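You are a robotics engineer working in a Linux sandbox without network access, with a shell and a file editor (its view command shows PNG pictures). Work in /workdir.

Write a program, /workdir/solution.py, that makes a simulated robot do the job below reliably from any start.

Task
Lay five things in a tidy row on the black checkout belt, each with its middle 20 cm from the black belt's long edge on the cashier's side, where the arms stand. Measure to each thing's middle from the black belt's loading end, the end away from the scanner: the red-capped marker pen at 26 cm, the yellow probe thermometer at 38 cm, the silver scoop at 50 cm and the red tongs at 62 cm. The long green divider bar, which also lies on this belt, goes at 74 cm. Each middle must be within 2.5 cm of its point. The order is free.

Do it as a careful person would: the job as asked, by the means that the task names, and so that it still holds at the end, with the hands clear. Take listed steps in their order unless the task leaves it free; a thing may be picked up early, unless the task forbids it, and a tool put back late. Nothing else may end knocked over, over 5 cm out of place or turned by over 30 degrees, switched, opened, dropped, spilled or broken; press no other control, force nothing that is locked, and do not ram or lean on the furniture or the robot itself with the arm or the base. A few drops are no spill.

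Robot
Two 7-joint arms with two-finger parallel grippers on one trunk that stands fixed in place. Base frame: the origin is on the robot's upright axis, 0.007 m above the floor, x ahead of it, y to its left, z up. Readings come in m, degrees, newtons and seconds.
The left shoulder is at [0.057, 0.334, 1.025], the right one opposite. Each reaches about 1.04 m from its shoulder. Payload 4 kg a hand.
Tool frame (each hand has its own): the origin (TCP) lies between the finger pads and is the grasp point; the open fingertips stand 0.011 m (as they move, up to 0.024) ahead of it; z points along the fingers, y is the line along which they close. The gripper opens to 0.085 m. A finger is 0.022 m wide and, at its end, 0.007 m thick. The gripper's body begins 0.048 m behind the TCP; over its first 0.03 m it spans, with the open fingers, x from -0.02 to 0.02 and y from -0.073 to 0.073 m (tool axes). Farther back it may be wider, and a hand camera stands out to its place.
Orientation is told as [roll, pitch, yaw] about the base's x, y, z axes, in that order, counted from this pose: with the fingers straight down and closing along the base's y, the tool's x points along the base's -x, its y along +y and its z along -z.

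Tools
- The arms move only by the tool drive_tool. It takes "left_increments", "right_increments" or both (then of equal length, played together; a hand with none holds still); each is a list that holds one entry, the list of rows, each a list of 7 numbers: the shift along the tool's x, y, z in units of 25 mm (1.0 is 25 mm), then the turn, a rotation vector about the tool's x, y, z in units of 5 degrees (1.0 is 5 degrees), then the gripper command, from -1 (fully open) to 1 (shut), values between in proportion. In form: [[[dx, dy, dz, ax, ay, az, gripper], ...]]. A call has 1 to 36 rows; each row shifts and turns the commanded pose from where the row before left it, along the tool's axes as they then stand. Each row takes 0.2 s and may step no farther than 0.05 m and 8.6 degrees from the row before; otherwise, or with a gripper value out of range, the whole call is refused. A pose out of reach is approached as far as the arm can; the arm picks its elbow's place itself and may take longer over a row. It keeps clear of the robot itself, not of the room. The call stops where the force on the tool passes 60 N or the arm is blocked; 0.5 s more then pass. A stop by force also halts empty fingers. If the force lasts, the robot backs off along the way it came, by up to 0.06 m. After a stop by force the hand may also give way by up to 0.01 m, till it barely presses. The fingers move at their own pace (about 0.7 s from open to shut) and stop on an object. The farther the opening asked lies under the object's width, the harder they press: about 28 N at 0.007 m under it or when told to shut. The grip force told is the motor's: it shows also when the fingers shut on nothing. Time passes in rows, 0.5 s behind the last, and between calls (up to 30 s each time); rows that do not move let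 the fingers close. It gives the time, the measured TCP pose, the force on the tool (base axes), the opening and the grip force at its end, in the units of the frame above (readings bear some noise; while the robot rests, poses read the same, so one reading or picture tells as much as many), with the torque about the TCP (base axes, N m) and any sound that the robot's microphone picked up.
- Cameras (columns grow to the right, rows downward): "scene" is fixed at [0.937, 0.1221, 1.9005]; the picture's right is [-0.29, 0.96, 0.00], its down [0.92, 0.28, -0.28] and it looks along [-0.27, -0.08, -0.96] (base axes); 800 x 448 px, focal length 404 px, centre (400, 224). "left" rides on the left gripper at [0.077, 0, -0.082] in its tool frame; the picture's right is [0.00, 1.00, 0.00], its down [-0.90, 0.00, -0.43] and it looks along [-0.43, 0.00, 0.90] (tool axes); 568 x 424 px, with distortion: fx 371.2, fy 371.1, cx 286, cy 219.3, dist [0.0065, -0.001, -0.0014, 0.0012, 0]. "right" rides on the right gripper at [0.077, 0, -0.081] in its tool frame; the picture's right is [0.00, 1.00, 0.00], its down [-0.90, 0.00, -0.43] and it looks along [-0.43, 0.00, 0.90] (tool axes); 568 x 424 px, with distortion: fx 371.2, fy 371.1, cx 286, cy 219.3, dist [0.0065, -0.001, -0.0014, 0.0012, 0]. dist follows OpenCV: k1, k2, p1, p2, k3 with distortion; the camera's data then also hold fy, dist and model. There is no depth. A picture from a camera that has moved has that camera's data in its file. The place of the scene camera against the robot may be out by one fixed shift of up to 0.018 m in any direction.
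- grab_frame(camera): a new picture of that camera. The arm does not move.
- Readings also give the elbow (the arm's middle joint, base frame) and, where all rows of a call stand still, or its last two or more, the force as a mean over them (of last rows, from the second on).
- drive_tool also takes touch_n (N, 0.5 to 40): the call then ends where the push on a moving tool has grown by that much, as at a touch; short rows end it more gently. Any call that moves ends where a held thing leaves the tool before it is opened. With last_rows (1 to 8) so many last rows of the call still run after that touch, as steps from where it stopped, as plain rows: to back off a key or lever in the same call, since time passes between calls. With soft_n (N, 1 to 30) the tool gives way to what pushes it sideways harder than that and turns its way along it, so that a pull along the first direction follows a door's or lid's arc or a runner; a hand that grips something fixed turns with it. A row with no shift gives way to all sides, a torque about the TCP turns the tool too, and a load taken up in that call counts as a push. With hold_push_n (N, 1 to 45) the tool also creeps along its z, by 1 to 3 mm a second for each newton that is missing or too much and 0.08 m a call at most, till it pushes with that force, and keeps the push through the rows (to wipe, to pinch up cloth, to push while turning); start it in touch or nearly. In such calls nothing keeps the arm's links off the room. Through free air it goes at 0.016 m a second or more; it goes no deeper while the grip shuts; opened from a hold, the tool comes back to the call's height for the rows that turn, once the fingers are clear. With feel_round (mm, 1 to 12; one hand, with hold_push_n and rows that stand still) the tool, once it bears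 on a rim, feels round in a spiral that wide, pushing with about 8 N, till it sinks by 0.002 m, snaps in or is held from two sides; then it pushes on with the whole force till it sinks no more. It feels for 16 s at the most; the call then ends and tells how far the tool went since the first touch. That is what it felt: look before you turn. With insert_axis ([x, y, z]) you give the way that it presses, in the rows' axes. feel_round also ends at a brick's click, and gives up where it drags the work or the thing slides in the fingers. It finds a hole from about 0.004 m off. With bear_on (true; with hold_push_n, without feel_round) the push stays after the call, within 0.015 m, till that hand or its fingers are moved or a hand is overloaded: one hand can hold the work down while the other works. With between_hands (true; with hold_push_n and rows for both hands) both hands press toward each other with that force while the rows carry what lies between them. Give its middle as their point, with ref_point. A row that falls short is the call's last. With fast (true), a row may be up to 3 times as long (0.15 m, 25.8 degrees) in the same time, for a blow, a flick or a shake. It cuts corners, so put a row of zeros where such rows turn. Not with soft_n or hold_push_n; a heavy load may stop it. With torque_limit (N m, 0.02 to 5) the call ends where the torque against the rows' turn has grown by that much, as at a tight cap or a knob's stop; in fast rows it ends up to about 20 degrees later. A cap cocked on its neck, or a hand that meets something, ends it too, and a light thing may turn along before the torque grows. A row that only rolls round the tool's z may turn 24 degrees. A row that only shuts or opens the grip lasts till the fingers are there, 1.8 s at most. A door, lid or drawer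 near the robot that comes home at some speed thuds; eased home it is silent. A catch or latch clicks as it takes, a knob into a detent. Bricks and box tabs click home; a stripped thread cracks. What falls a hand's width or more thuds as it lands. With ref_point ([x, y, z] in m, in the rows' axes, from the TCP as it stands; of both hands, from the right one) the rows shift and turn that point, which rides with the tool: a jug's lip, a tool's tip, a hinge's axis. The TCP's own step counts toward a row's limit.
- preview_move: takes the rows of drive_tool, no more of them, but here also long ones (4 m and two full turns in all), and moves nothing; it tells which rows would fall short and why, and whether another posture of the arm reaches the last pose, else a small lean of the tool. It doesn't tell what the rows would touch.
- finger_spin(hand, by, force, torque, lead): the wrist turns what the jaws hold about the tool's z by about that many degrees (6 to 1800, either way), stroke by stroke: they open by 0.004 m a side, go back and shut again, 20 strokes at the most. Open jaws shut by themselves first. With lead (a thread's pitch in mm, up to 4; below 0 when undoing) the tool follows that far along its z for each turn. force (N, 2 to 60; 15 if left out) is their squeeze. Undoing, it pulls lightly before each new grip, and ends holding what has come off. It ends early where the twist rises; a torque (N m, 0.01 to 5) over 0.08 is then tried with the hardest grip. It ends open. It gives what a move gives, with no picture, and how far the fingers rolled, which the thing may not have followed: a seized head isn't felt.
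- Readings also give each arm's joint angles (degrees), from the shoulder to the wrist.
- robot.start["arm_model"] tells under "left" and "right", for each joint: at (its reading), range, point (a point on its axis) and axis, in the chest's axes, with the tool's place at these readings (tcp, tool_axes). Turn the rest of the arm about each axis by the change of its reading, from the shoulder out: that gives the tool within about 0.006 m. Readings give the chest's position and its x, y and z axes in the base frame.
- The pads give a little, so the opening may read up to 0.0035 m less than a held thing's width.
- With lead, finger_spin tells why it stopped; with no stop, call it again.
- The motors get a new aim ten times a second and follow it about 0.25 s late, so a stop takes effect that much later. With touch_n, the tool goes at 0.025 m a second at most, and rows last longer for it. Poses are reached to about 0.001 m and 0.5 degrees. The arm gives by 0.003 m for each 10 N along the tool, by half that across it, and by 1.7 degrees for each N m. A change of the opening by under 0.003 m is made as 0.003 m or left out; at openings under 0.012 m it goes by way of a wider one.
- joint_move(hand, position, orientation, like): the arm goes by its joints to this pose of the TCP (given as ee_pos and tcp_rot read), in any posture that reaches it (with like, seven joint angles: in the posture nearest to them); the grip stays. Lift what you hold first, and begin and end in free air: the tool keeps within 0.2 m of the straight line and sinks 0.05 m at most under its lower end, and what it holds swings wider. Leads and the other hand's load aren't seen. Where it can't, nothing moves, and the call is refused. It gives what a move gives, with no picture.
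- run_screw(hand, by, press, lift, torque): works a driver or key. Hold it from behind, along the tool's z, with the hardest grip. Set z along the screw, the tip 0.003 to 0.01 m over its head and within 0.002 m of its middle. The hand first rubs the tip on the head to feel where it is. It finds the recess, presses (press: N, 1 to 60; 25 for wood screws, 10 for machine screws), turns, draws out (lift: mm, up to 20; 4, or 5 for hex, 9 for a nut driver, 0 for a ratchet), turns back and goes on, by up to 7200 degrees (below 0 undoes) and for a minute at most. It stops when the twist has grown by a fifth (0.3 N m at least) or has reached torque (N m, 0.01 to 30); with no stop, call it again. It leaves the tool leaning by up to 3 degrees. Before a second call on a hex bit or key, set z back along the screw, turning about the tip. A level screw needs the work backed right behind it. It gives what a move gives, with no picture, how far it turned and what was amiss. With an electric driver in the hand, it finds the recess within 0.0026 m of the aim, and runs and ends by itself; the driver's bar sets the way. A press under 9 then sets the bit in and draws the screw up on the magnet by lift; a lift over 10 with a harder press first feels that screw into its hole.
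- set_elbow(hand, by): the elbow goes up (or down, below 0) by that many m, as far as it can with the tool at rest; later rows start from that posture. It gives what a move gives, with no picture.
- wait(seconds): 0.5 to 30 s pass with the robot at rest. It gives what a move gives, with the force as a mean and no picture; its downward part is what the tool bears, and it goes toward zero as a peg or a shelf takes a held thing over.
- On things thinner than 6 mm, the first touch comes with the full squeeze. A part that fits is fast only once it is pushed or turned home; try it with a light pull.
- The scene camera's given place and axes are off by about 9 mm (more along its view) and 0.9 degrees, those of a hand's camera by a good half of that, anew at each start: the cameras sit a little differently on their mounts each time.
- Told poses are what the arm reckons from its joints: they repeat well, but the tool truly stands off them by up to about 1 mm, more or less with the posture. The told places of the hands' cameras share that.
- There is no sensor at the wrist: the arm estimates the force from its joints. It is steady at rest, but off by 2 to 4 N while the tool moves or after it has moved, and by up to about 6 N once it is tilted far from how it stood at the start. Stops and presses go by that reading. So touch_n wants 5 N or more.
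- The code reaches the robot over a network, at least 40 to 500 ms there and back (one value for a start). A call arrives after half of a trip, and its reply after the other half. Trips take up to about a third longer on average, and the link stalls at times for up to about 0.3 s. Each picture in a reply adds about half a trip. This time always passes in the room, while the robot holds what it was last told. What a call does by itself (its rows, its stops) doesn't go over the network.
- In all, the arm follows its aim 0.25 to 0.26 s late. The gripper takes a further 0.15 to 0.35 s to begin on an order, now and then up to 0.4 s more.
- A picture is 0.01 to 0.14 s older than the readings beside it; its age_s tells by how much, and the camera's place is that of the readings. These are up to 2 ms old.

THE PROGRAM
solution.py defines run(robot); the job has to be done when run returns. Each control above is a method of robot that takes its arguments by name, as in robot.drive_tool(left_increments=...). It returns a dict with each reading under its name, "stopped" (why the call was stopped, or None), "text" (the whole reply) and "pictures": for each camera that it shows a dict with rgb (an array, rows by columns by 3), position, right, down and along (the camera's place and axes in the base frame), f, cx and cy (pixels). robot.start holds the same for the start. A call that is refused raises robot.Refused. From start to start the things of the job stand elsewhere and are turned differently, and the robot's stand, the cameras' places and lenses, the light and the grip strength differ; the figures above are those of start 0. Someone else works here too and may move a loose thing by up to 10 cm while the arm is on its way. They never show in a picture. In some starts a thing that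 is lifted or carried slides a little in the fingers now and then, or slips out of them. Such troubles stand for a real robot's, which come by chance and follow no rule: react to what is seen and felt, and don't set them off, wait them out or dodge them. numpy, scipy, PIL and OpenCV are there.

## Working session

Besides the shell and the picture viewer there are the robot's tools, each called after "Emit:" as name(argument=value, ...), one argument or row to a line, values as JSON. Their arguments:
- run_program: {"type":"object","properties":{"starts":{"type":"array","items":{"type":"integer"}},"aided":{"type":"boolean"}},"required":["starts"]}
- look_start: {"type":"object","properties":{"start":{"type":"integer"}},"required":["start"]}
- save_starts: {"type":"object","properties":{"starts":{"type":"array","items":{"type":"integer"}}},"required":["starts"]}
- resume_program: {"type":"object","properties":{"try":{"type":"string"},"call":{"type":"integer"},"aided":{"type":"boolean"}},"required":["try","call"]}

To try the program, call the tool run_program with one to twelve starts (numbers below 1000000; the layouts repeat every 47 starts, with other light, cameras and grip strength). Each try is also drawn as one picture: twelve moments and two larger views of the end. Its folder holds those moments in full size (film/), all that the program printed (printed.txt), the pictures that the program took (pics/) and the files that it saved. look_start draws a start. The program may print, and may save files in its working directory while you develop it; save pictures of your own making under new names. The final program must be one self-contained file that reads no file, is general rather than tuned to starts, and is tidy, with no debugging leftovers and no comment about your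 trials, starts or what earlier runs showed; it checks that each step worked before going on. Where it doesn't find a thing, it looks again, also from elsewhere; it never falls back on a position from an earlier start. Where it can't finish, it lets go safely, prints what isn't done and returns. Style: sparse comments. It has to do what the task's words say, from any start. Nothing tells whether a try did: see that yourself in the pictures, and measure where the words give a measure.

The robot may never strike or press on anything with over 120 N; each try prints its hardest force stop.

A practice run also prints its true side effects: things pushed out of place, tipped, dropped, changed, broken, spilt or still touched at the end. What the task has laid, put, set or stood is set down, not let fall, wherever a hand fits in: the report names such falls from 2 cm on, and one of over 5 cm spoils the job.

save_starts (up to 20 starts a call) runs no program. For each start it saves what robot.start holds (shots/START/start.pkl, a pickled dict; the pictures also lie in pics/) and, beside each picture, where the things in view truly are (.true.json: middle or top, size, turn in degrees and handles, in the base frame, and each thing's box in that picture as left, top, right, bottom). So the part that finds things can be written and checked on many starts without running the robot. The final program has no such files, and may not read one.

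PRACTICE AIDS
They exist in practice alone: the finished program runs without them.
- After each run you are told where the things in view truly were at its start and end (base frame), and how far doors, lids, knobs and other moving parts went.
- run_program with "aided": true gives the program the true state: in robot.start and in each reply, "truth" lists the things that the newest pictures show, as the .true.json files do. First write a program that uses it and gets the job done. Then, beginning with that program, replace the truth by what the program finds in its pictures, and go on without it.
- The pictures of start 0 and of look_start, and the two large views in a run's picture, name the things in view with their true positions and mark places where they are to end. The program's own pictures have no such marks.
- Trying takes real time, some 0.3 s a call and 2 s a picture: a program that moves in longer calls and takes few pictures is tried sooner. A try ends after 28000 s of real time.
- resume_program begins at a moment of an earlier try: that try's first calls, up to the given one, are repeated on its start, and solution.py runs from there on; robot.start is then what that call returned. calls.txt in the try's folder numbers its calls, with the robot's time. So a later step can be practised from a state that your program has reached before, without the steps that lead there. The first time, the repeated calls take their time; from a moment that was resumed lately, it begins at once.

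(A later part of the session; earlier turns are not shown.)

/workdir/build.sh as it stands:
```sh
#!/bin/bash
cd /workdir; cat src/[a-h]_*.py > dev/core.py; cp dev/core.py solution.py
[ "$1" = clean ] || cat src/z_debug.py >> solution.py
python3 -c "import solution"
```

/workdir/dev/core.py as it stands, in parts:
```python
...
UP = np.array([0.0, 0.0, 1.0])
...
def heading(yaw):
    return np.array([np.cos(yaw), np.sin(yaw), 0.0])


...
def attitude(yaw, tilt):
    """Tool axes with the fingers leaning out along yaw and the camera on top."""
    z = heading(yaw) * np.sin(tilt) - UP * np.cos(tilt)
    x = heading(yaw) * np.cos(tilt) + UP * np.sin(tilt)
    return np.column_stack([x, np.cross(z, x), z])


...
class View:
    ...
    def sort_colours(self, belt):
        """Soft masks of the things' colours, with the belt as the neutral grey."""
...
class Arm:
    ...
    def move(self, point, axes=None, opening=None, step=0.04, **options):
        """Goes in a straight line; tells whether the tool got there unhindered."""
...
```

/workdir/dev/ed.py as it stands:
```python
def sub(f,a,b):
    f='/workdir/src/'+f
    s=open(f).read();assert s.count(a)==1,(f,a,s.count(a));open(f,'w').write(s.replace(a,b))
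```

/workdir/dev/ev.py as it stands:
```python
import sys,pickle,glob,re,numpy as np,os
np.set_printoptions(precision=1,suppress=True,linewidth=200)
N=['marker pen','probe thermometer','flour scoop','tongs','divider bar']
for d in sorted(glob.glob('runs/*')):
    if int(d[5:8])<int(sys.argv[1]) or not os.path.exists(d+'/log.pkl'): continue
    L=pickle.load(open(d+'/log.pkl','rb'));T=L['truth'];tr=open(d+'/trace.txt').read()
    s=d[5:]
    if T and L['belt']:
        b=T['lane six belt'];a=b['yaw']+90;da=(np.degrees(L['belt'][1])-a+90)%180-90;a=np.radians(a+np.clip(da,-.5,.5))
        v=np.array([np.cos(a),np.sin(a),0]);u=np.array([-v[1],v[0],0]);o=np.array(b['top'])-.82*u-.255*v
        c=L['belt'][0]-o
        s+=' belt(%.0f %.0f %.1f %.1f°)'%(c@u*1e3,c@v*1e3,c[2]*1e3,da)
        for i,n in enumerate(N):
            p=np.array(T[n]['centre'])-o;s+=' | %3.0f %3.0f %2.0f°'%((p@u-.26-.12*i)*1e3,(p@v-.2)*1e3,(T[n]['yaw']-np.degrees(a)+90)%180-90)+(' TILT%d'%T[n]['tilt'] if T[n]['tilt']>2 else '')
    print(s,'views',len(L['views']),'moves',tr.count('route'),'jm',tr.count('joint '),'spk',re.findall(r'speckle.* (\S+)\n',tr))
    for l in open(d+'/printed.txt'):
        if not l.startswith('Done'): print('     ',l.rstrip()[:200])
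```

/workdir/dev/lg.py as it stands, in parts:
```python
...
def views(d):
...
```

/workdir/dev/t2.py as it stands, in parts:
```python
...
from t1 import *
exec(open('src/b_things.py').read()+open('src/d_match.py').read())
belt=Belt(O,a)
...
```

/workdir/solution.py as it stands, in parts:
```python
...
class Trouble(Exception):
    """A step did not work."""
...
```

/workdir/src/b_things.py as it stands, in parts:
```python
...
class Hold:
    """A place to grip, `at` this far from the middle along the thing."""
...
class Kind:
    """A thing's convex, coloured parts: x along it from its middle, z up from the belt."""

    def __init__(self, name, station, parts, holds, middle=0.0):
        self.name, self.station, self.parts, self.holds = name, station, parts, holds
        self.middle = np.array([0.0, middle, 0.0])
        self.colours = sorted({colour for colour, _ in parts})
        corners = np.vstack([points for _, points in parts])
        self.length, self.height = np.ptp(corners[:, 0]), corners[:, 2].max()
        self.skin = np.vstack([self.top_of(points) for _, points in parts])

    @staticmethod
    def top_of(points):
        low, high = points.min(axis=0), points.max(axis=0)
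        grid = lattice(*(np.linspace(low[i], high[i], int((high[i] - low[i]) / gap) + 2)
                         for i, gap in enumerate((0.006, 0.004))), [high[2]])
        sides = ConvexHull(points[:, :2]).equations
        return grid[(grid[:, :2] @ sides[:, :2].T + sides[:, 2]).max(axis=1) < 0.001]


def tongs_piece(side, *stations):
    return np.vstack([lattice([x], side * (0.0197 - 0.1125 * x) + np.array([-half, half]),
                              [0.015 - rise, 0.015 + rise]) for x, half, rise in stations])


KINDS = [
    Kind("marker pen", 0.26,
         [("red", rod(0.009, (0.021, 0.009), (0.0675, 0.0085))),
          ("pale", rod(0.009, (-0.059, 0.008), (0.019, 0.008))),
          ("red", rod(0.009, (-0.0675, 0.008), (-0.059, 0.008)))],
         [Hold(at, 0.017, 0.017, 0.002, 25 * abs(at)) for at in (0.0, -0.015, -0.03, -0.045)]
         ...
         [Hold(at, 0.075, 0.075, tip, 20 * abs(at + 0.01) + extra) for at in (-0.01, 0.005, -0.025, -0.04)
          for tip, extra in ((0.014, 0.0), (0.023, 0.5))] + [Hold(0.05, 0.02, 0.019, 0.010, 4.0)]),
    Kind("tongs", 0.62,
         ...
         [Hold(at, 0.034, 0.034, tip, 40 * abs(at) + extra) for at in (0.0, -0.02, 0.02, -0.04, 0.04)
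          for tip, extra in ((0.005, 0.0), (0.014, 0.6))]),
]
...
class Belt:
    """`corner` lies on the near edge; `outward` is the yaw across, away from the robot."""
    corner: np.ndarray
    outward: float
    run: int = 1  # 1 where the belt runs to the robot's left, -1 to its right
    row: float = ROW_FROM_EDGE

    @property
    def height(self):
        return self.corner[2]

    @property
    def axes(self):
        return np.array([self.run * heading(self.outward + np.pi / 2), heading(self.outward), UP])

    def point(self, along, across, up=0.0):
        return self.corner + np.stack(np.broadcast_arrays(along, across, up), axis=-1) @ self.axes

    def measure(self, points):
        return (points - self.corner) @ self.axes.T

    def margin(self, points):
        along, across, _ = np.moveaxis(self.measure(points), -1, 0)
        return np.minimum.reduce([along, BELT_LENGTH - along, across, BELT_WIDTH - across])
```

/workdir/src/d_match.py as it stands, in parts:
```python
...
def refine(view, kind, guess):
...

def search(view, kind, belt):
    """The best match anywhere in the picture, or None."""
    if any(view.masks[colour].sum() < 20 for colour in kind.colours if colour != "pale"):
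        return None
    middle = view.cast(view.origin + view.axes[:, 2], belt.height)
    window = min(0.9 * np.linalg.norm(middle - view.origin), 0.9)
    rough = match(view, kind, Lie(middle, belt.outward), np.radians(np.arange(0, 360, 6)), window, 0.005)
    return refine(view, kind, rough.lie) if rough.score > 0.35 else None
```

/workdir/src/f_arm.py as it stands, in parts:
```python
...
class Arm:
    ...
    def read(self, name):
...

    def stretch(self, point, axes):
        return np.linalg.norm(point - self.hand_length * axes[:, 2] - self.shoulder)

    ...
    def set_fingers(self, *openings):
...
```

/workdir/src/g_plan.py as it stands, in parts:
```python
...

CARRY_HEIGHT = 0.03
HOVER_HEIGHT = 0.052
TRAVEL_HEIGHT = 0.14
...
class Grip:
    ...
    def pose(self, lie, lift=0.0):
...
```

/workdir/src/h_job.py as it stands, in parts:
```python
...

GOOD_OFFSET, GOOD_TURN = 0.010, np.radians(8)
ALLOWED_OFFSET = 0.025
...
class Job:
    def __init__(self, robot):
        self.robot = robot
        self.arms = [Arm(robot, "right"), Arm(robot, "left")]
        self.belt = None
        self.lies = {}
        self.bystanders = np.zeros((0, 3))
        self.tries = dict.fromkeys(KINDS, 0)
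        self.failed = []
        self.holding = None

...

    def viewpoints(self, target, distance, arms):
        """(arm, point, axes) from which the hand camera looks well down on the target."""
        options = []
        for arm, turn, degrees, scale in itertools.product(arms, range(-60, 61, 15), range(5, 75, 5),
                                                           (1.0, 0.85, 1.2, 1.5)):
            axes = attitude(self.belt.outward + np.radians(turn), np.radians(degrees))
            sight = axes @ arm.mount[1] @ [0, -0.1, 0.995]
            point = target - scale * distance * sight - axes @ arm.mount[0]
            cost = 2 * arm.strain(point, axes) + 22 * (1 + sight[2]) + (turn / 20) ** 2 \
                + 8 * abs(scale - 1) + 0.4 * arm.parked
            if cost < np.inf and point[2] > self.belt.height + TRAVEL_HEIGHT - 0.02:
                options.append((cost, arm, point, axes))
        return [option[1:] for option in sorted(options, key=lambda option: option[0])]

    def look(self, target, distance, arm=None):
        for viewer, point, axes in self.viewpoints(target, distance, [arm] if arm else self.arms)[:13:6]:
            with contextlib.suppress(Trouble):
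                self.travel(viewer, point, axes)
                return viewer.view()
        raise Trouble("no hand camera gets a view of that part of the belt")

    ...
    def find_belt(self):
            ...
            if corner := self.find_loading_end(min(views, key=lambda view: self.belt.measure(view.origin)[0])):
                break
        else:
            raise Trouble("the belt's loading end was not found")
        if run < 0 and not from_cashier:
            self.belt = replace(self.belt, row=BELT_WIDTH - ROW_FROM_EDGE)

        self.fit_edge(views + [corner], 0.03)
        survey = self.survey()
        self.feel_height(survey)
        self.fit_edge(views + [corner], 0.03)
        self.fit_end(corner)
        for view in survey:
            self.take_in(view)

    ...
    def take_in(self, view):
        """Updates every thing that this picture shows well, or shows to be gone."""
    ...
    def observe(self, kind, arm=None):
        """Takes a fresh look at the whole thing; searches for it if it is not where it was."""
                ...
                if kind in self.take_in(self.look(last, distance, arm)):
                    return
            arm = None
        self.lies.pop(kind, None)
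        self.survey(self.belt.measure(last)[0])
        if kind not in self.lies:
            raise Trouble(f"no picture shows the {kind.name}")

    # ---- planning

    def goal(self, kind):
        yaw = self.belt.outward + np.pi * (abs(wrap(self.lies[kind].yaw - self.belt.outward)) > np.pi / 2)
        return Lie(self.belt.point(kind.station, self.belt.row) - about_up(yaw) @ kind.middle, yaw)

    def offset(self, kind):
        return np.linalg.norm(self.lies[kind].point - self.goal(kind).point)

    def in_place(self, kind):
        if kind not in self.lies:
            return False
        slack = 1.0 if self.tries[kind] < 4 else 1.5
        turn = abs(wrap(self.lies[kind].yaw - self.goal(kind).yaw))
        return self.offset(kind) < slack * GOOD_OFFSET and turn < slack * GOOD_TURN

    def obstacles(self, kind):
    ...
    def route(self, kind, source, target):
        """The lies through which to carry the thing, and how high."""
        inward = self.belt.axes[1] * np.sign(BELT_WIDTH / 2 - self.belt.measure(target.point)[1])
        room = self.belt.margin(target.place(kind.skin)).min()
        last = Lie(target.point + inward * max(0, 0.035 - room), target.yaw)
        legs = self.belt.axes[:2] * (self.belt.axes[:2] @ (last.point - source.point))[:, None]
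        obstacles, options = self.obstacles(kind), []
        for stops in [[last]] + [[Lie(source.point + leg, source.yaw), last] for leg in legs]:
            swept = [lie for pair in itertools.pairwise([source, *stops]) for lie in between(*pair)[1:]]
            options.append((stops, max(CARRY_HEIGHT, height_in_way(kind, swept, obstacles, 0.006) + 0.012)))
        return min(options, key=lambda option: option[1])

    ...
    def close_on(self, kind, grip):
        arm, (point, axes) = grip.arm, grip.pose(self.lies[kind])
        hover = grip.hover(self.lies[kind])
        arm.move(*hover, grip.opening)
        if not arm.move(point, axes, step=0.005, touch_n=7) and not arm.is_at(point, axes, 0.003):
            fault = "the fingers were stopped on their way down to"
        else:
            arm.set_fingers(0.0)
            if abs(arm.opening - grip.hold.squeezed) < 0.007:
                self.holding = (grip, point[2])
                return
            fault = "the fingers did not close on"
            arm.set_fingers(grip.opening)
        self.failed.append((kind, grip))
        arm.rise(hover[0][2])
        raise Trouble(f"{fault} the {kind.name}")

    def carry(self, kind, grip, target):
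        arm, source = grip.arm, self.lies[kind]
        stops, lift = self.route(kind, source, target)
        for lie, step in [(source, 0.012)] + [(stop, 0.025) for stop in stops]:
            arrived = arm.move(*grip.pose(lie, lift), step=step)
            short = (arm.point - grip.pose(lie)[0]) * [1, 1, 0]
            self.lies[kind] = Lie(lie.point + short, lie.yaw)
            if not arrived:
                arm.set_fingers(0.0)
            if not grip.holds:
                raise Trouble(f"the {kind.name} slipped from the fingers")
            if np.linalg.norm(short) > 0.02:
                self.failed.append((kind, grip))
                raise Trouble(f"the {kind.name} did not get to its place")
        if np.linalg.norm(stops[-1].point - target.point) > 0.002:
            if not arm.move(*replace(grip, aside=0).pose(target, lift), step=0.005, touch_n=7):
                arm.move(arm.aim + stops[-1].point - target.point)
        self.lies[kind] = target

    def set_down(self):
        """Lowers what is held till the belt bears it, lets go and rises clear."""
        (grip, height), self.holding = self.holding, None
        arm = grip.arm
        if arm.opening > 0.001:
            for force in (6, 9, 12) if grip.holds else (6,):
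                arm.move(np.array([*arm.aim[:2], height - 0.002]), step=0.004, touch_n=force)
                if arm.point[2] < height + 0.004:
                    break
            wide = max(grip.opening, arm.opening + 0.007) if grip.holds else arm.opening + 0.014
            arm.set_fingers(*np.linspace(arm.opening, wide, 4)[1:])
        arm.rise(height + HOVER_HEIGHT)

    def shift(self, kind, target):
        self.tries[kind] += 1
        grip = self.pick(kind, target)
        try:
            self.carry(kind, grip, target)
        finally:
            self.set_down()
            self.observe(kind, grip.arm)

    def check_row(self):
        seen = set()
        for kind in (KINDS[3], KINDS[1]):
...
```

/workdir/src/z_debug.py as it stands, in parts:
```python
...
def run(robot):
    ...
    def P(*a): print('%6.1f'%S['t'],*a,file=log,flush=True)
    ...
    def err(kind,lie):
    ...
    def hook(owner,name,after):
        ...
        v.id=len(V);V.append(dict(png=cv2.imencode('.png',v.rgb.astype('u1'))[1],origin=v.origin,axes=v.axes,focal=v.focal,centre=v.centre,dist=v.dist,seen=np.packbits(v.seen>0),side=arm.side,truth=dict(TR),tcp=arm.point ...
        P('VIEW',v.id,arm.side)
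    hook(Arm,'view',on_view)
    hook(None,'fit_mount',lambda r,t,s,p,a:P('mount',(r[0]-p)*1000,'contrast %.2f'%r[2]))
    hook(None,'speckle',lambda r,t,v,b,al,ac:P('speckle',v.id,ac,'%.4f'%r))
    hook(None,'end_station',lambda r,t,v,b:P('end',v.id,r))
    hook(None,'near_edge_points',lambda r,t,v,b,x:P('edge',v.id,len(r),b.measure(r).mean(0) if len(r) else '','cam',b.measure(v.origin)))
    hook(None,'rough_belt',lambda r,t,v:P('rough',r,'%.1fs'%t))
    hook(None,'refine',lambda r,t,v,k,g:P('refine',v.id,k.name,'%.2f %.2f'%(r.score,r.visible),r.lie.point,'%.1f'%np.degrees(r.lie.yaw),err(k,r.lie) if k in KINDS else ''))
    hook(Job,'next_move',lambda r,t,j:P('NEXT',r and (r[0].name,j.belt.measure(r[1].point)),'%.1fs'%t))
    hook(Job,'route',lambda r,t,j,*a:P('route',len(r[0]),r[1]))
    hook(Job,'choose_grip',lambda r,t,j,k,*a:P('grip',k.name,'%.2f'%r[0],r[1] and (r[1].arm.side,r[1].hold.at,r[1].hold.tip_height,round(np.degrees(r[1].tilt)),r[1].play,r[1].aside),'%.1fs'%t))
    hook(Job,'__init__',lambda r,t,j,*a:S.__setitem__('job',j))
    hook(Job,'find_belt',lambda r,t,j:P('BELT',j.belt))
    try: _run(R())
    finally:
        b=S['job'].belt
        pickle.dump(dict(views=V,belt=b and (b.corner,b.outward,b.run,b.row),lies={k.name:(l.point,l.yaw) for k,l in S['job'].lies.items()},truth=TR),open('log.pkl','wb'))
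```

View /workdir/dev/o.png

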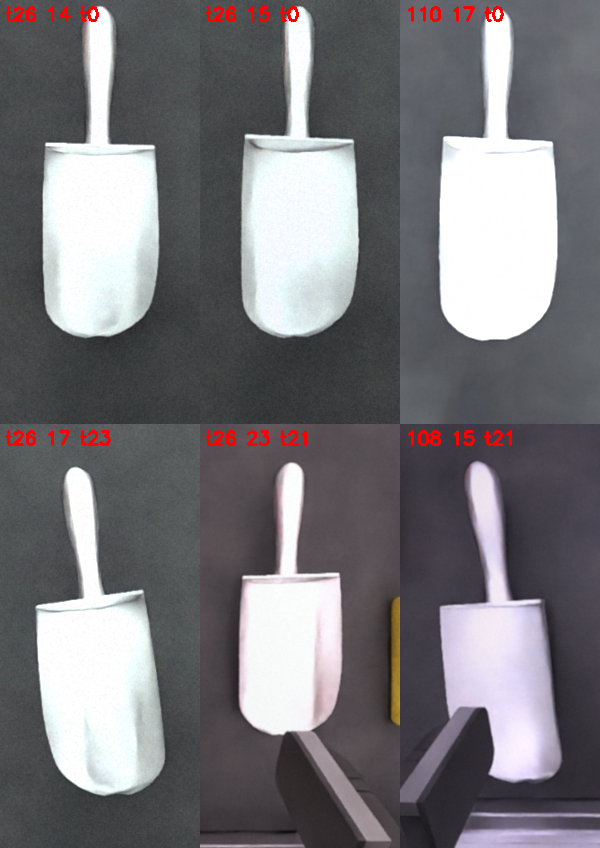

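```bash
cd /workdir && cat > /tmp/e2.py <<'E'
import sys; sys.path.insert(0,'/workdir/dev')
from ed import sub
sub('b_things.py','''    """A thing's convex, coloured parts: x along it from its middle, z up from the belt."""

    def __init__(self, name, station, parts, holds, middle=0.0):
        self.name, self.station, self.parts, self.holds = name, station, parts, holds
        self.middle = np.array([0.0, middle, 0.0])
''','''    """A thing's convex, coloured parts: x along it from its middle, z up from the belt."""

    def __init__(self, name, station, parts, holds, middle=0.0, rocks=False):
        self.name, self.station, self.parts, self.holds = name, station, parts, holds
        self.middle, self.rocks = np.array([0.0, middle, 0.0]), rocks
''')
sub('b_things.py','''        return grid[(grid[:, :2] @ sides[:, :2].T + sides[:, 2]).max(axis=1) < 0.001]
''','''        return grid[(grid[:, :2] @ sides[:, :2].T + sides[:, 2]).max(axis=1) < 0.001]

    def rolled(self, angle):
        turn, pivot = Rotation.from_euler("x", angle), self.height * UP
        parts = [(colour, pivot + turn.apply(points - pivot)) for colour, points in self.parts]
        return Kind(self.name, self.station, parts, self.holds)
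''')
sub('b_things.py','''+ [Hold(0.05, 0.02, 0.019, 0.010, 4.0)]),''','''+ [Hold(0.05, 0.02, 0.019, 0.010, 4.0)],
         rocks=True),''')
sub('d_match.py','''def search(view, kind, belt):''','''def roll_of(view, kind, lie):
    """How far a round-bottomed thing leans to one side; it takes a slanted view."""
    angles = np.radians([-21, -10, 0, 10, 21])
    return angles[np.argmax([refine(view, kind.rolled(angle), lie).score for angle in angles])]


def search(view, kind, belt):''')
sub('h_job.py','''GOOD_OFFSET, GOOD_TURN = 0.010, np.radians(8)''','''GOOD_OFFSET, GOOD_TURN, GOOD_ROLL = 0.010, np.radians(8), np.radians(15)''')
sub('h_job.py','''        self.lies = {}
        self.bystanders''','''        self.lies = {}
        self.rolls = dict.fromkeys(KINDS, 0.0)
        self.bystanders''')
sub('h_job.py','''    def viewpoints(self, target, distance, arms):
        """(arm, point, axes) from which the hand camera looks well down on the target."""
        options = []
''','''    def viewpoints(self, target, distance, arms, slant):
        """(arm, point, axes) from which the hand camera looks down on the target, best first."""
        wanted, options = attitude(self.belt.outward, slant)[:, 2], []
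''')
sub('h_job.py','''22 * (1 + sight[2]) + (turn''','''22 * (1 - sight @ wanted) + (turn''')
sub('h_job.py','''    def look(self, target, distance, arm=None):
        for viewer, point, axes in self.viewpoints(target, distance, [arm] if arm else self.arms)[:13:6]:
''','''    def look(self, target, distance, arm=None, slant=0.0):
        options = self.viewpoints(target, distance, [arm] if arm else self.arms, slant)
        for viewer, point, axes in options[:13:6]:
''')
sub('h_job.py','''        survey = self.survey()
''','''        self.take_in(corner)
        survey = [corner] + self.survey()
''')
sub('h_job.py','''        return self.offset(kind) < slack * GOOD_OFFSET and turn < slack * GOOD_TURN
''','''        return max(self.offset(kind) / GOOD_OFFSET, turn / GOOD_TURN,
                   abs(self.rolls[kind]) / GOOD_ROLL) < slack
''')
sub('h_job.py','''obstacles, 0.006) + 0.012)))''','''obstacles, 0.006) + 0.009)))''')
sub('h_job.py','''        self.lies[kind] = target

''','''        if abs(self.rolls[kind]) > GOOD_ROLL:
            righting = Rotation.from_rotvec(-0.65 * self.rolls[kind] * heading(target.yaw))
            arm.move(arm.aim, righting.as_matrix() @ arm.aim_axes)
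        self.lies[kind] = target

''')
sub('h_job.py','''            self.set_down()
            self.observe(kind, grip.arm)
''','''            self.set_down()
            self.observe(kind, grip.arm)
            if kind.rocks:
                self.observe_roll(kind, grip.arm)
''')
sub('h_job.py','''    # ---- planning
''','''    def observe_roll(self, kind, arm):
        self.rolls[kind] = 0.0
        with contextlib.suppress(Trouble):
            view = self.look(self.lies[kind].point, 0.32, arm, slant=0.75)
            view.sort_colours(self.belt)
            self.rolls[kind] = roll_of(view, kind, self.lies[kind])

    # ---- planning
''')
sub('z_debug.py',"""'%.2f %.2f'%(r.score,r.visible),r.lie.point,'%.1f'%np.degrees(r.lie.yaw),err(k,r.lie) if k in KINDS else '')""","""'%.2f %.2f'%(r.score,r.visible),r.lie.point,'%.1f'%np.degrees(r.lie.yaw),err(k,r.lie) if k in KINDS else 'variant %.4f'%r.score)""")
sub('z_debug.py',"""    hook(Job,'next_move'""","""    hook(None,'roll_of',lambda r,t,v,k,l:P('ROLL',v.id,'%.0f'%np.degrees(r),'true',TR.get('flour scoop',{}).get('tilt'),'%.1fs'%t))
    hook(Job,'next_move'""")
E
python3 /tmp/e2.py && ./build.sh
```

```text
(no output)
```

Emit:
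run_program(
  starts=[26,108,110,34],
  aided=true,
)

```text
start 26: the program ran to its end; ended at 228 s after 108 calls; force stops 0; side effects: none; picture: runs/011_start26/film.png
truly, at the start (base frame, m): marker pen middle [0.791, -0.181, 0.895], turned -3.0 degrees; lane six belt top [0.828, 0.221, 0.886], turned -93.0 degrees; probe thermometer middle [0.845, -0.136, 0.896], turned -3.0 degrees; flour scoop middle [0.77, -0.008, 0.907], turned -3.0 degrees; tongs middle [0.908, 0.141, 0.901], turned 177.0 degrees; divider bar middle [0.886, 0.398, 0.903], turned -3.0 degrees
truly, at the end (base frame, m): marker pen middle [0.74, -0.336, 0.895], turned -3.0 degrees; lane six belt top [0.828, 0.221, 0.886], turned -93.0 degrees; probe thermometer middle [0.748, -0.215, 0.896], turned -3.0 degrees; flour scoop middle [0.755, -0.095, 0.907], turned -3.0 degrees; tongs middle [0.758, 0.018, 0.901], turned 176.0 degrees; divider bar middle [0.771, 0.145, 0.903], turned -3.0 degrees; thermometer key middle [0.661, -0.21, 0.91], slid to -0.0 (shut 0.0, open 0.004)
truly, parts that move: thermometer key slides from 0 (shut) to 4 (open) mm: -0 at the start, -0 to -0 on the way, -0 at the end
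Done: marker pen 2 mm from its point.
Done: probe thermometer 2 mm from its point.
Done: scoop 2 mm from its point.
Done: tongs 2 mm from its point.
Done: divider bar 3 mm from its point.

start 108: the program ran to its end; ended at 254 s after 113 calls; force stops 0; side effects: none; picture: runs/011_start108/film.png
truly, at the start (base frame, m): marker pen middle [0.771, 0.022, 0.902], turned 1.0 degrees; lane six belt top [0.797, 0.251, 0.893], turned -89.0 degrees; probe thermometer middle [0.759, 0.103, 0.903], turned 1.0 degrees; flour scoop middle [0.66, 0.212, 0.913], turned 1.0 degrees; tongs middle [0.847, 0.306, 0.908], turned -179.0 degrees; divider bar middle [0.83, 0.462, 0.91], turned 1.0 degrees; thermometer key middle [0.672, 0.101, 0.917], slid to -0.0 (shut 0.0, open 0.004)
truly, at the end (base frame, m): marker pen middle [0.751, -0.312, 0.902], turned 2.0 degrees; lane six belt top [0.797, 0.251, 0.893], turned -89.0 degrees; probe thermometer middle [0.749, -0.19, 0.903], turned 1.0 degrees; flour scoop middle [0.748, -0.071, 0.913], turned 1.0 degrees; tongs middle [0.743, 0.041, 0.908], turned 179.0 degrees; divider bar middle [0.745, 0.169, 0.91], turned 1.0 degrees; thermometer key middle [0.662, -0.192, 0.917], slid to -0.0 (shut 0.0, open 0.004)
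truly, parts that move: thermometer key slides from 0 (shut) to 4 (open) mm: -0 at the start, -0 to -0 on the way, -0 at the end
Done: marker pen 2 mm from its point.
Done: probe thermometer 3 mm from its point.
Done: scoop 2 mm from its point.
Done: tongs 5 mm from its point.
Done: divider bar 3 mm from its point.

start 110: the program ran to its end; ended at 251 s after 116 calls; force stops 0; side effects: none; picture: runs/011_start110/film.png
truly, at the start (base frame, m): marker pen middle [0.85, -0.139, 0.904], turned 4.0 degrees; lane six belt top [0.783, 0.355, 0.895], turned -86.0 degrees; probe thermometer middle [0.736, 0.01, 0.905], turned 4.0 degrees; flour scoop middle [0.84, 0.102, 0.915], turned 4.0 degrees; tongs middle [0.785, 0.313, 0.91], turned -176.0 degrees; divider bar middle [0.727, 0.484, 0.912], turned 4.0 degrees; thermometer key middle [0.649, 0.004, 0.918], slid to -0.0 (shut 0.0, open 0.004)
truly, at the end (base frame, m): marker pen middle [0.764, -0.21, 0.904], turned 4.0 degrees; lane six belt top [0.783, 0.355, 0.895], turned -86.0 degrees; probe thermometer middle [0.758, -0.088, 0.905], turned 3.0 degrees; flour scoop middle [0.749, 0.031, 0.915], turned 4.0 degrees; tongs middle [0.738, 0.143, 0.91], turned -177.0 degrees; divider bar middle [0.733, 0.27, 0.912], turned 3.0 degrees
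truly, parts that move: thermometer key slides from 0 (shut) to 4 (open) mm: -0 at the start, -0 to -0 on the way, -0 at the end
Trying again: the divider bar slipped from the fingers.
Done: marker pen 2 mm from its point.
Done: probe thermometer 2 mm from its point.
Done: scoop 4 mm from its point.
Done: tongs 9 mm from its point.
Done: divider bar 1 mm from its point.

start 34: the program ran to its end; ended at 223 s after 109 calls; force stops 0; side effects: none; picture: runs/011_start34/film.png
truly, at the start (base frame, m): marker pen middle [0.685, 0.052, 0.89], turned 179.0 degrees; lane six belt top [0.817, -0.191, 0.881], turned 89.0 degrees; probe thermometer middle [0.807, 0.001, 0.891], turned 179.0 degrees; flour scoop middle [0.77, -0.072, 0.902], turned 179.0 degrees; tongs middle [0.779, -0.196, 0.896], turned -1.0 degrees; divider bar middle [0.78, -0.418, 0.898], turned 179.0 degrees
truly, at the end (base frame, m): marker pen middle [0.886, 0.366, 0.89], turned 178.0 degrees; lane six belt top [0.817, -0.191, 0.881], turned 89.0 degrees; probe thermometer middle [0.884, 0.245, 0.891], turned 179.0 degrees; flour scoop middle [0.879, 0.125, 0.902], turned 180.0 degrees; tongs middle [0.88, 0.014, 0.896], turned -4.0 degrees; divider bar middle [0.876, -0.113, 0.898], turned 179.0 degrees; gum pack middle [0.708, 0.475, 0.924], turned 89.0 degrees
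truly, parts that move: thermometer key slides from 0 (shut) to 4 (open) mm: -0 at the start, -0 to -0 on the way, -0 at the end
Done: marker pen 5 mm from its point.
Done: probe thermometer 4 mm from its point.
Done: scoop 6 mm from its point.
Done: tongs 6 mm from its point.
Done: divider bar 1 mm from its point.
```

```bash
cd /workdir && python3 dev/ev.py 11 | cut -c1-170; grep -h -B7 "ROLL" runs/011*/trace.txt | cut -c1-170; tail -3 runs/010_start108/calls.txt runs/010_start110/calls.txt runs/009_start26/calls.txt 2>&1| cut -c1-100; for s in 010_start108 010_start110 009_start26; do tail -n 2 runs/$s/calls.txt | cut -c1-100; done
```

```text
011_start108 belt(-1 -0 -0.8 0.1°) |  -2  -1  1° |  -0  -1 -0° |  -1   0 -0° |  -9  -3 -2° |  -1   2 -0° views 28 moves 5 jm 2 spk ['0.0000', '0.0000', '0.0981']
011_start110 belt(-1 1 -1.5 -0.5°) |  -3   2  0° |  -1   3 -0° |  -1   1  0° |  -9  -3 -0° |  -2  -0 -0° TILT90 views 26 moves 6 jm 2 spk ['0.0000', '0.0000', '0.1002']
      Trying again: the divider bar slipped from the fingers.
011_start26 belt(1 -1 -0.4 -0.1°) |  -1  -2  0° |   0  -1  0° |   0  -1  0° |  -7  -4 -1° |   1   2  0° views 24 moves 5 jm 2 spk ['0.0000', '0.0000', '0.0959']
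011_start34 belt(-0 507 -0.3 -0.3°) |   2  -1 -1° |   3  -2  0° |   3   0  1° |  -6  -3 -3° |   1  -2  0° views 25 moves 5 jm 2 spk ['0.0692', '0.0514', '0.0939']
 173.5    #76 drive left [0.5597, -0.0717, 1.0162] [-0.2, 65.0, -179.0] F [1.4, -1.7, 0.1] w 0.0851 q [  93   43   50  101   66   26 -119] el 1.331   
 173.5 VIEW 19 left
 173.5 refine 19 scoop 0.95 1.00 [ 0.75  -0.063  0.892] 1.6 variant 0.9479
 173.5 refine 19 scoop 0.96 1.00 [ 0.75  -0.065  0.892] 1.1 variant 0.9614
 173.5 refine 19 scoop 0.97 1.00 [ 0.748 -0.068  0.892] 1.1 variant 0.9695
 173.5 refine 19 scoop 0.97 1.00 [ 0.748 -0.071  0.892] 1.1 variant 0.9704
 173.5 refine 19 scoop 0.96 1.00 [ 0.748 -0.073  0.892] 1.1 variant 0.9643
 173.5 ROLL 19 10 true 0 0.3s
--
 151.6    #66 drive left [0.5607, 0.02, 1.0166] [0.4, 64.8, -176.2] F [0.5, 0.2, 2.0] w 0.0851 q [  97   41   63  115   84   16 -138] el 1.3371   
 151.6 VIEW 14 left
 151.6 refine 14 scoop 0.95 1.00 [0.751 0.037 0.894] 4.0 variant 0.9462
 151.6 refine 14 scoop 0.96 1.00 [0.751 0.034 0.894] 4.0 variant 0.9579
 151.6 refine 14 scoop 0.96 1.00 [0.75  0.032 0.894] 4.0 variant 0.9648
 151.6 refine 14 scoop 0.97 1.00 [0.748 0.029 0.894] 4.0 variant 0.9699
 151.6 refine 14 scoop 0.96 1.00 [0.75  0.027 0.894] 4.0 variant 0.9610
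 151.6 ROLL 14 10 true 0 0.3s
--
 144.9    #67 drive right [0.5869, -0.081, 1.0171] [-0.3, 60.1, 176.5] F [1.7, 1.5, 2.0] w 0.0849 q [  94   43   77  118   64   -4 -112] el 1.327   
 144.9 VIEW 15 right
 144.9 refine 15 scoop 0.95 1.00 [ 0.758 -0.088  0.886] -2.6 variant 0.9502
 144.9 refine 15 scoop 0.97 1.00 [ 0.758 -0.091  0.886] -2.6 variant 0.9657
 144.9 refine 15 scoop 0.97 1.00 [ 0.755 -0.093  0.886] -2.6 variant 0.9741
 144.9 refine 15 scoop 0.98 1.00 [ 0.755 -0.095  0.886] -2.6 variant 0.9760
 144.9 refine 15 scoop 0.96 1.00 [ 0.755 -0.098  0.886] -2.6 variant 0.9637
 144.9 ROLL 15 10 true 0 0.3s
--
 147.1    #70 drive left [0.7105, 0.1288, 1.0156] [0.0, 60.0, 178.6] F [2.3, 3.0, 1.1] w 0.0853 q [ 64  40  58 107  38 -11 -71] el 1.3449   
 147.1 VIEW 16 left
 147.1 refine 16 scoop 0.90 1.00 [0.89  0.12  0.881] -179.3 variant 0.9042
 147.1 refine 16 scoop 0.93 1.00 [0.892 0.122 0.881] -179.8 variant 0.9294
 147.1 refine 16 scoop 0.95 1.00 [0.892 0.124 0.881] 179.7 variant 0.9543
 147.1 refine 16 scoop 0.97 1.00 [0.89  0.126 0.881] 179.2 variant 0.9675
 147.1 refine 16 scoop 0.95 1.00 [0.892 0.128 0.881] 179.2 variant 0.9493
 147.1 ROLL 16 10 true 0 0.3s
tail: option used in invalid context -- 3
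129 278.9 s grab_frame
130 282.5 s drive_tool
138 276.5 s grab_frame
139 280.5 s drive_tool
126 253.7 s grab_frame
127 257.2 s drive_tool
```

```bash
cd /workdir && cat > dev/vs.py <<'E'
from lg import *
tiles=[]
for a in sys.argv[2:]:
    d,i=a.split(':');v=[v for v,b in views('runs/'+d) if v.id==int(i)][0];im=v.rgb[...,::-1].astype('u1').copy();cv2.putText(im,a,(5,20),0,.6,(0,0,255),2);tiles.append(im)
c=int(sys.argv[1]);tiles+=[tiles[0]*0]*(-len(tiles)%c)
cv2.imwrite('dev/o.png',np.vstack([np.hstack(tiles[i:i+c]) for i in range(0,len(tiles),c)]))
E
python3 dev/vs.py 2 011_start108:19 011_start34:16 011_start110:23 011_start110:24; grep -n "TRUE div\|held thing" runs/011_start110/trace.txt | cut -c1-200
```

```text
194: 199.1       TRUE divider bar [0.726, 0.485, 0.941] 4.0 0
195: 201.2    #91 drive left [0.7351, 0.3461, 0.9558] [-0.1, 25.0, -176.2] F [-1.3, -1.2, 3.0] w 0.0 q [ -8  38 -14  75  15  43 -13] el 1.3559  stopped in row 7 (left hand): the held thing left the to
196: 201.2       TRUE divider bar [0.737, 0.362, 0.911] 4.0 90
219: 222.1       TRUE divider bar [0.737, 0.362, 0.942] 4.0 90
221: 224.2       TRUE divider bar [0.748, 0.271, 0.942] 3.0 90
223: 225.8       TRUE divider bar [0.733, 0.27, 0.942] 3.0 90
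225: 228.4       TRUE divider bar [0.732, 0.271, 0.912] 3.0 90
```

View /workdir/dev/o.png

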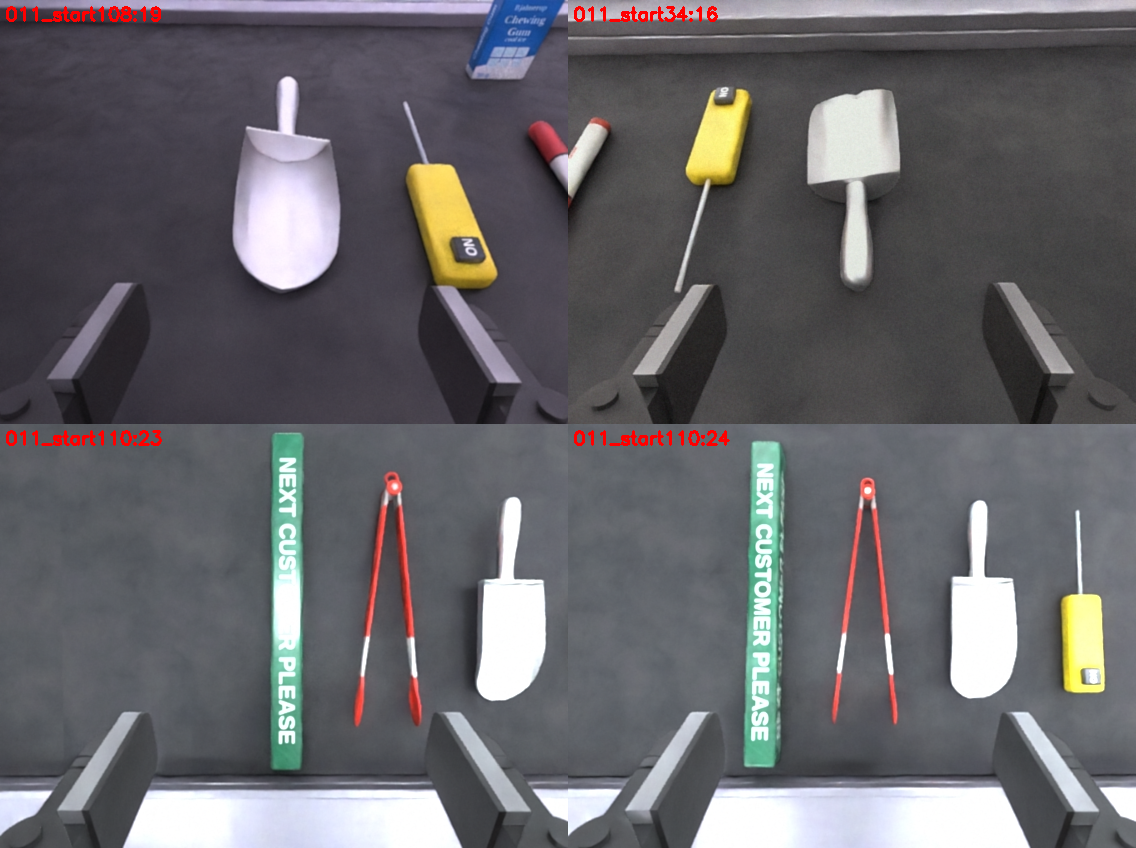

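```bash
cd /workdir && cat > /tmp/e3.py <<'E'
import sys; sys.path.insert(0,'/workdir/dev')
import ed
calls=[]
real=ed.sub
ed.sub=lambda f,a,b: calls.append((f,a,b))
exec(open('/tmp/e2.py').read())
for f,a,b in calls[::-1]:
    if 'take_in(corner)' in b or '+ 0.009' in b: continue
    real(f,b,a)
sub=real
sub('g_plan.py','''    @property
    def holds(self):
        return self.arm.opening > self.hold.squeezed / 2

''','')
sub('f_arm.py','''    def stretch(self, point, axes):''','''    @property
    def holds(self):
        return self.opening > self.asked + 0.003

    def stretch(self, point, axes):''')
sub('g_plan.py','''CARRY_HEIGHT = 0.03
''','''SQUEEZE = 0.015
CARRY_HEIGHT = 0.03
''')
sub('h_job.py','''            arm.set_fingers(0.0)
            if abs(''','''            arm.set_fingers(max(0.0, grip.hold.squeezed - SQUEEZE))
            if abs(''')
sub('h_job.py','''            arrived = arm.move(*grip.pose(lie, lift), step=step)
''','''            arm.move(*grip.pose(lie, lift), step=step)
''')
sub('h_job.py','''            if not arrived:
                arm.set_fingers(0.0)
            if not grip.holds:
                raise Trouble(f"the {kind.name} slipped from the fingers")
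            if np.linalg.norm(short) > 0.02:
''','''            if stopped := arm.reading["stopped"]:
                arm.set_fingers(arm.asked)
            if not arm.holds:
                raise Trouble(f"the {kind.name} slipped from the fingers")
            if stopped or np.linalg.norm(short) > 0.02:
''')
sub('h_job.py','''        if arm.opening > 0.001:
            for force in (6, 9, 12) if grip.holds else (6,):
''','''        if arm.holds:
            for force in (6, 9, 12):
''')
sub('h_job.py','''                if arm.point[2] < height + 0.004:
                    break
            wide = max(grip.opening, arm.opening + 0.007) if grip.holds else arm.opening + 0.014
            arm.set_fingers(*np.linspace(arm.opening, wide, 4)[1:])
''','''                if arm.point[2] < height + 0.004 or not arm.holds:
                    break
            arm.set_fingers(*np.linspace(arm.opening, max(grip.opening, arm.opening + 0.007), 4)[1:])
''')
sub('b_things.py','''((0.005, 0.0), (0.014, 0.6))''','''((0.009, 0.0), (0.015, 0.6))''')
E
python3 /tmp/e3.py && ./build.sh && grep -n -i "roll" solution.py | head -20; sed -n '/# ---- handling/,/def check_row/p' src/h_job.py
```

```text
307:    def rolled(degrees):
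310:    def contrast(shifts_mm, roll, gap):
314:            pixels = view.lens(np.stack([local + gap * normals, local - gap * normals]) @ rolled(roll))
326:    return place + best.x[:3] / 1000, rolled(best.x[3]), -best.fun
444:        return np.roll(smooth, -(first + last) // 2, axis=1)
    # ---- handling

    def pick(self, kind, target):
        """Grips the thing where it is seen to lie just then."""
        _, grip = self.choose_grip(kind, self.lies[kind], target)
        for _ in range(3):
            if grip is None or not self.is_free(kind, target):
                break
            viewer, before = grip.arm, self.lies[kind]
            self.observe(kind, viewer)
            source = self.lies[kind]
            _, grip = self.choose_grip(kind, source, target)
            if grip is None or grip.arm is not viewer or np.linalg.norm(source.point - before.point) > 0.03:
                continue
            self.travel(grip.arm, *grip.hover(source), min(grip.opening + 0.02, FULL_OPEN))
            view = grip.arm.view()
            view.sort_colours(self.belt)
            close = refine(view, kind, source)
            moved = close.lie.point - source.point
            if close.score < 0.7 or np.linalg.norm(moved) > 0.012 \
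                    or abs(wrap(close.lie.yaw - source.yaw)) > np.radians(5):
                continue
            # From so near, the thing's ends may be hidden: only the sideways place counts.
            sideways = heading(source.yaw + np.pi / 2)
            self.lies[kind] = Lie(source.point + (moved @ sideways) * sideways, close.lie.yaw)
            self.close_on(kind, grip)
            return grip
        raise Trouble(f"things have moved since the plan for the {kind.name} was made")

    def close_on(self, kind, grip):
        arm, (point, axes) = grip.arm, grip.pose(self.lies[kind])
        hover = grip.hover(self.lies[kind])
        arm.move(*hover, grip.opening)
        if not arm.move(point, axes, step=0.005, touch_n=7) and not arm.is_at(point, axes, 0.003):
            fault = "the fingers were stopped on their way down to"
        else:
            arm.set_fingers(max(0.0, grip.hold.squeezed - SQUEEZE))
            if abs(arm.opening - grip.hold.squeezed) < 0.007:
                self.holding = (grip, point[2])
                return
            fault = "the fingers did not close on"
            arm.set_fingers(grip.opening)
        self.failed.append((kind, grip))
        arm.rise(hover[0][2])
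        raise Trouble(f"{fault} the {kind.name}")

    def carry(self, kind, grip, target):
        arm, source = grip.arm, self.lies[kind]
        stops, lift = self.route(kind, source, target)
        for lie, step in [(source, 0.012)] + [(stop, 0.025) for stop in stops]:
            arm.move(*grip.pose(lie, lift), step=step)
            short = (arm.point - grip.pose(lie)[0]) * [1, 1, 0]
            self.lies[kind] = Lie(lie.point + short, lie.yaw)
            if stopped := arm.reading["stopped"]:
                arm.set_fingers(arm.asked)
            if not arm.holds:
                raise Trouble(f"the {kind.name} slipped from the fingers")
            if stopped or np.linalg.norm(short) > 0.02:
                self.failed.append((kind, grip))
                raise Trouble(f"the {kind.name} did not get to its place")
        if np.linalg.norm(stops[-1].point - target.point) > 0.002:
            if not arm.move(*replace(grip, aside=0).pose(target, lift), step=0.005, touch_n=7):
                arm.move(arm.aim + stops[-1].point - target.point)
        self.lies[kind] = target

    def set_down(self):
        """Lowers what is held till the belt bears it, lets go and rises clear."""
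        (grip, height), self.holding = self.holding, None
        arm = grip.arm
        if arm.holds:
            for force in (6, 9, 12):
                arm.move(np.array([*arm.aim[:2], height - 0.002]), step=0.004, touch_n=force)
                if arm.point[2] < height + 0.004 or not arm.holds:
                    break
            arm.set_fingers(*np.linspace(arm.opening, max(grip.opening, arm.opening + 0.007), 4)[1:])
        arm.rise(height + HOVER_HEIGHT)

    def shift(self, kind, target):
        self.tries[kind] += 1
        grip = self.pick(kind, target)
        try:
            self.carry(kind, grip, target)
        finally:
            self.set_down()
            self.observe(kind, grip.arm)

    def check_row(self):
```

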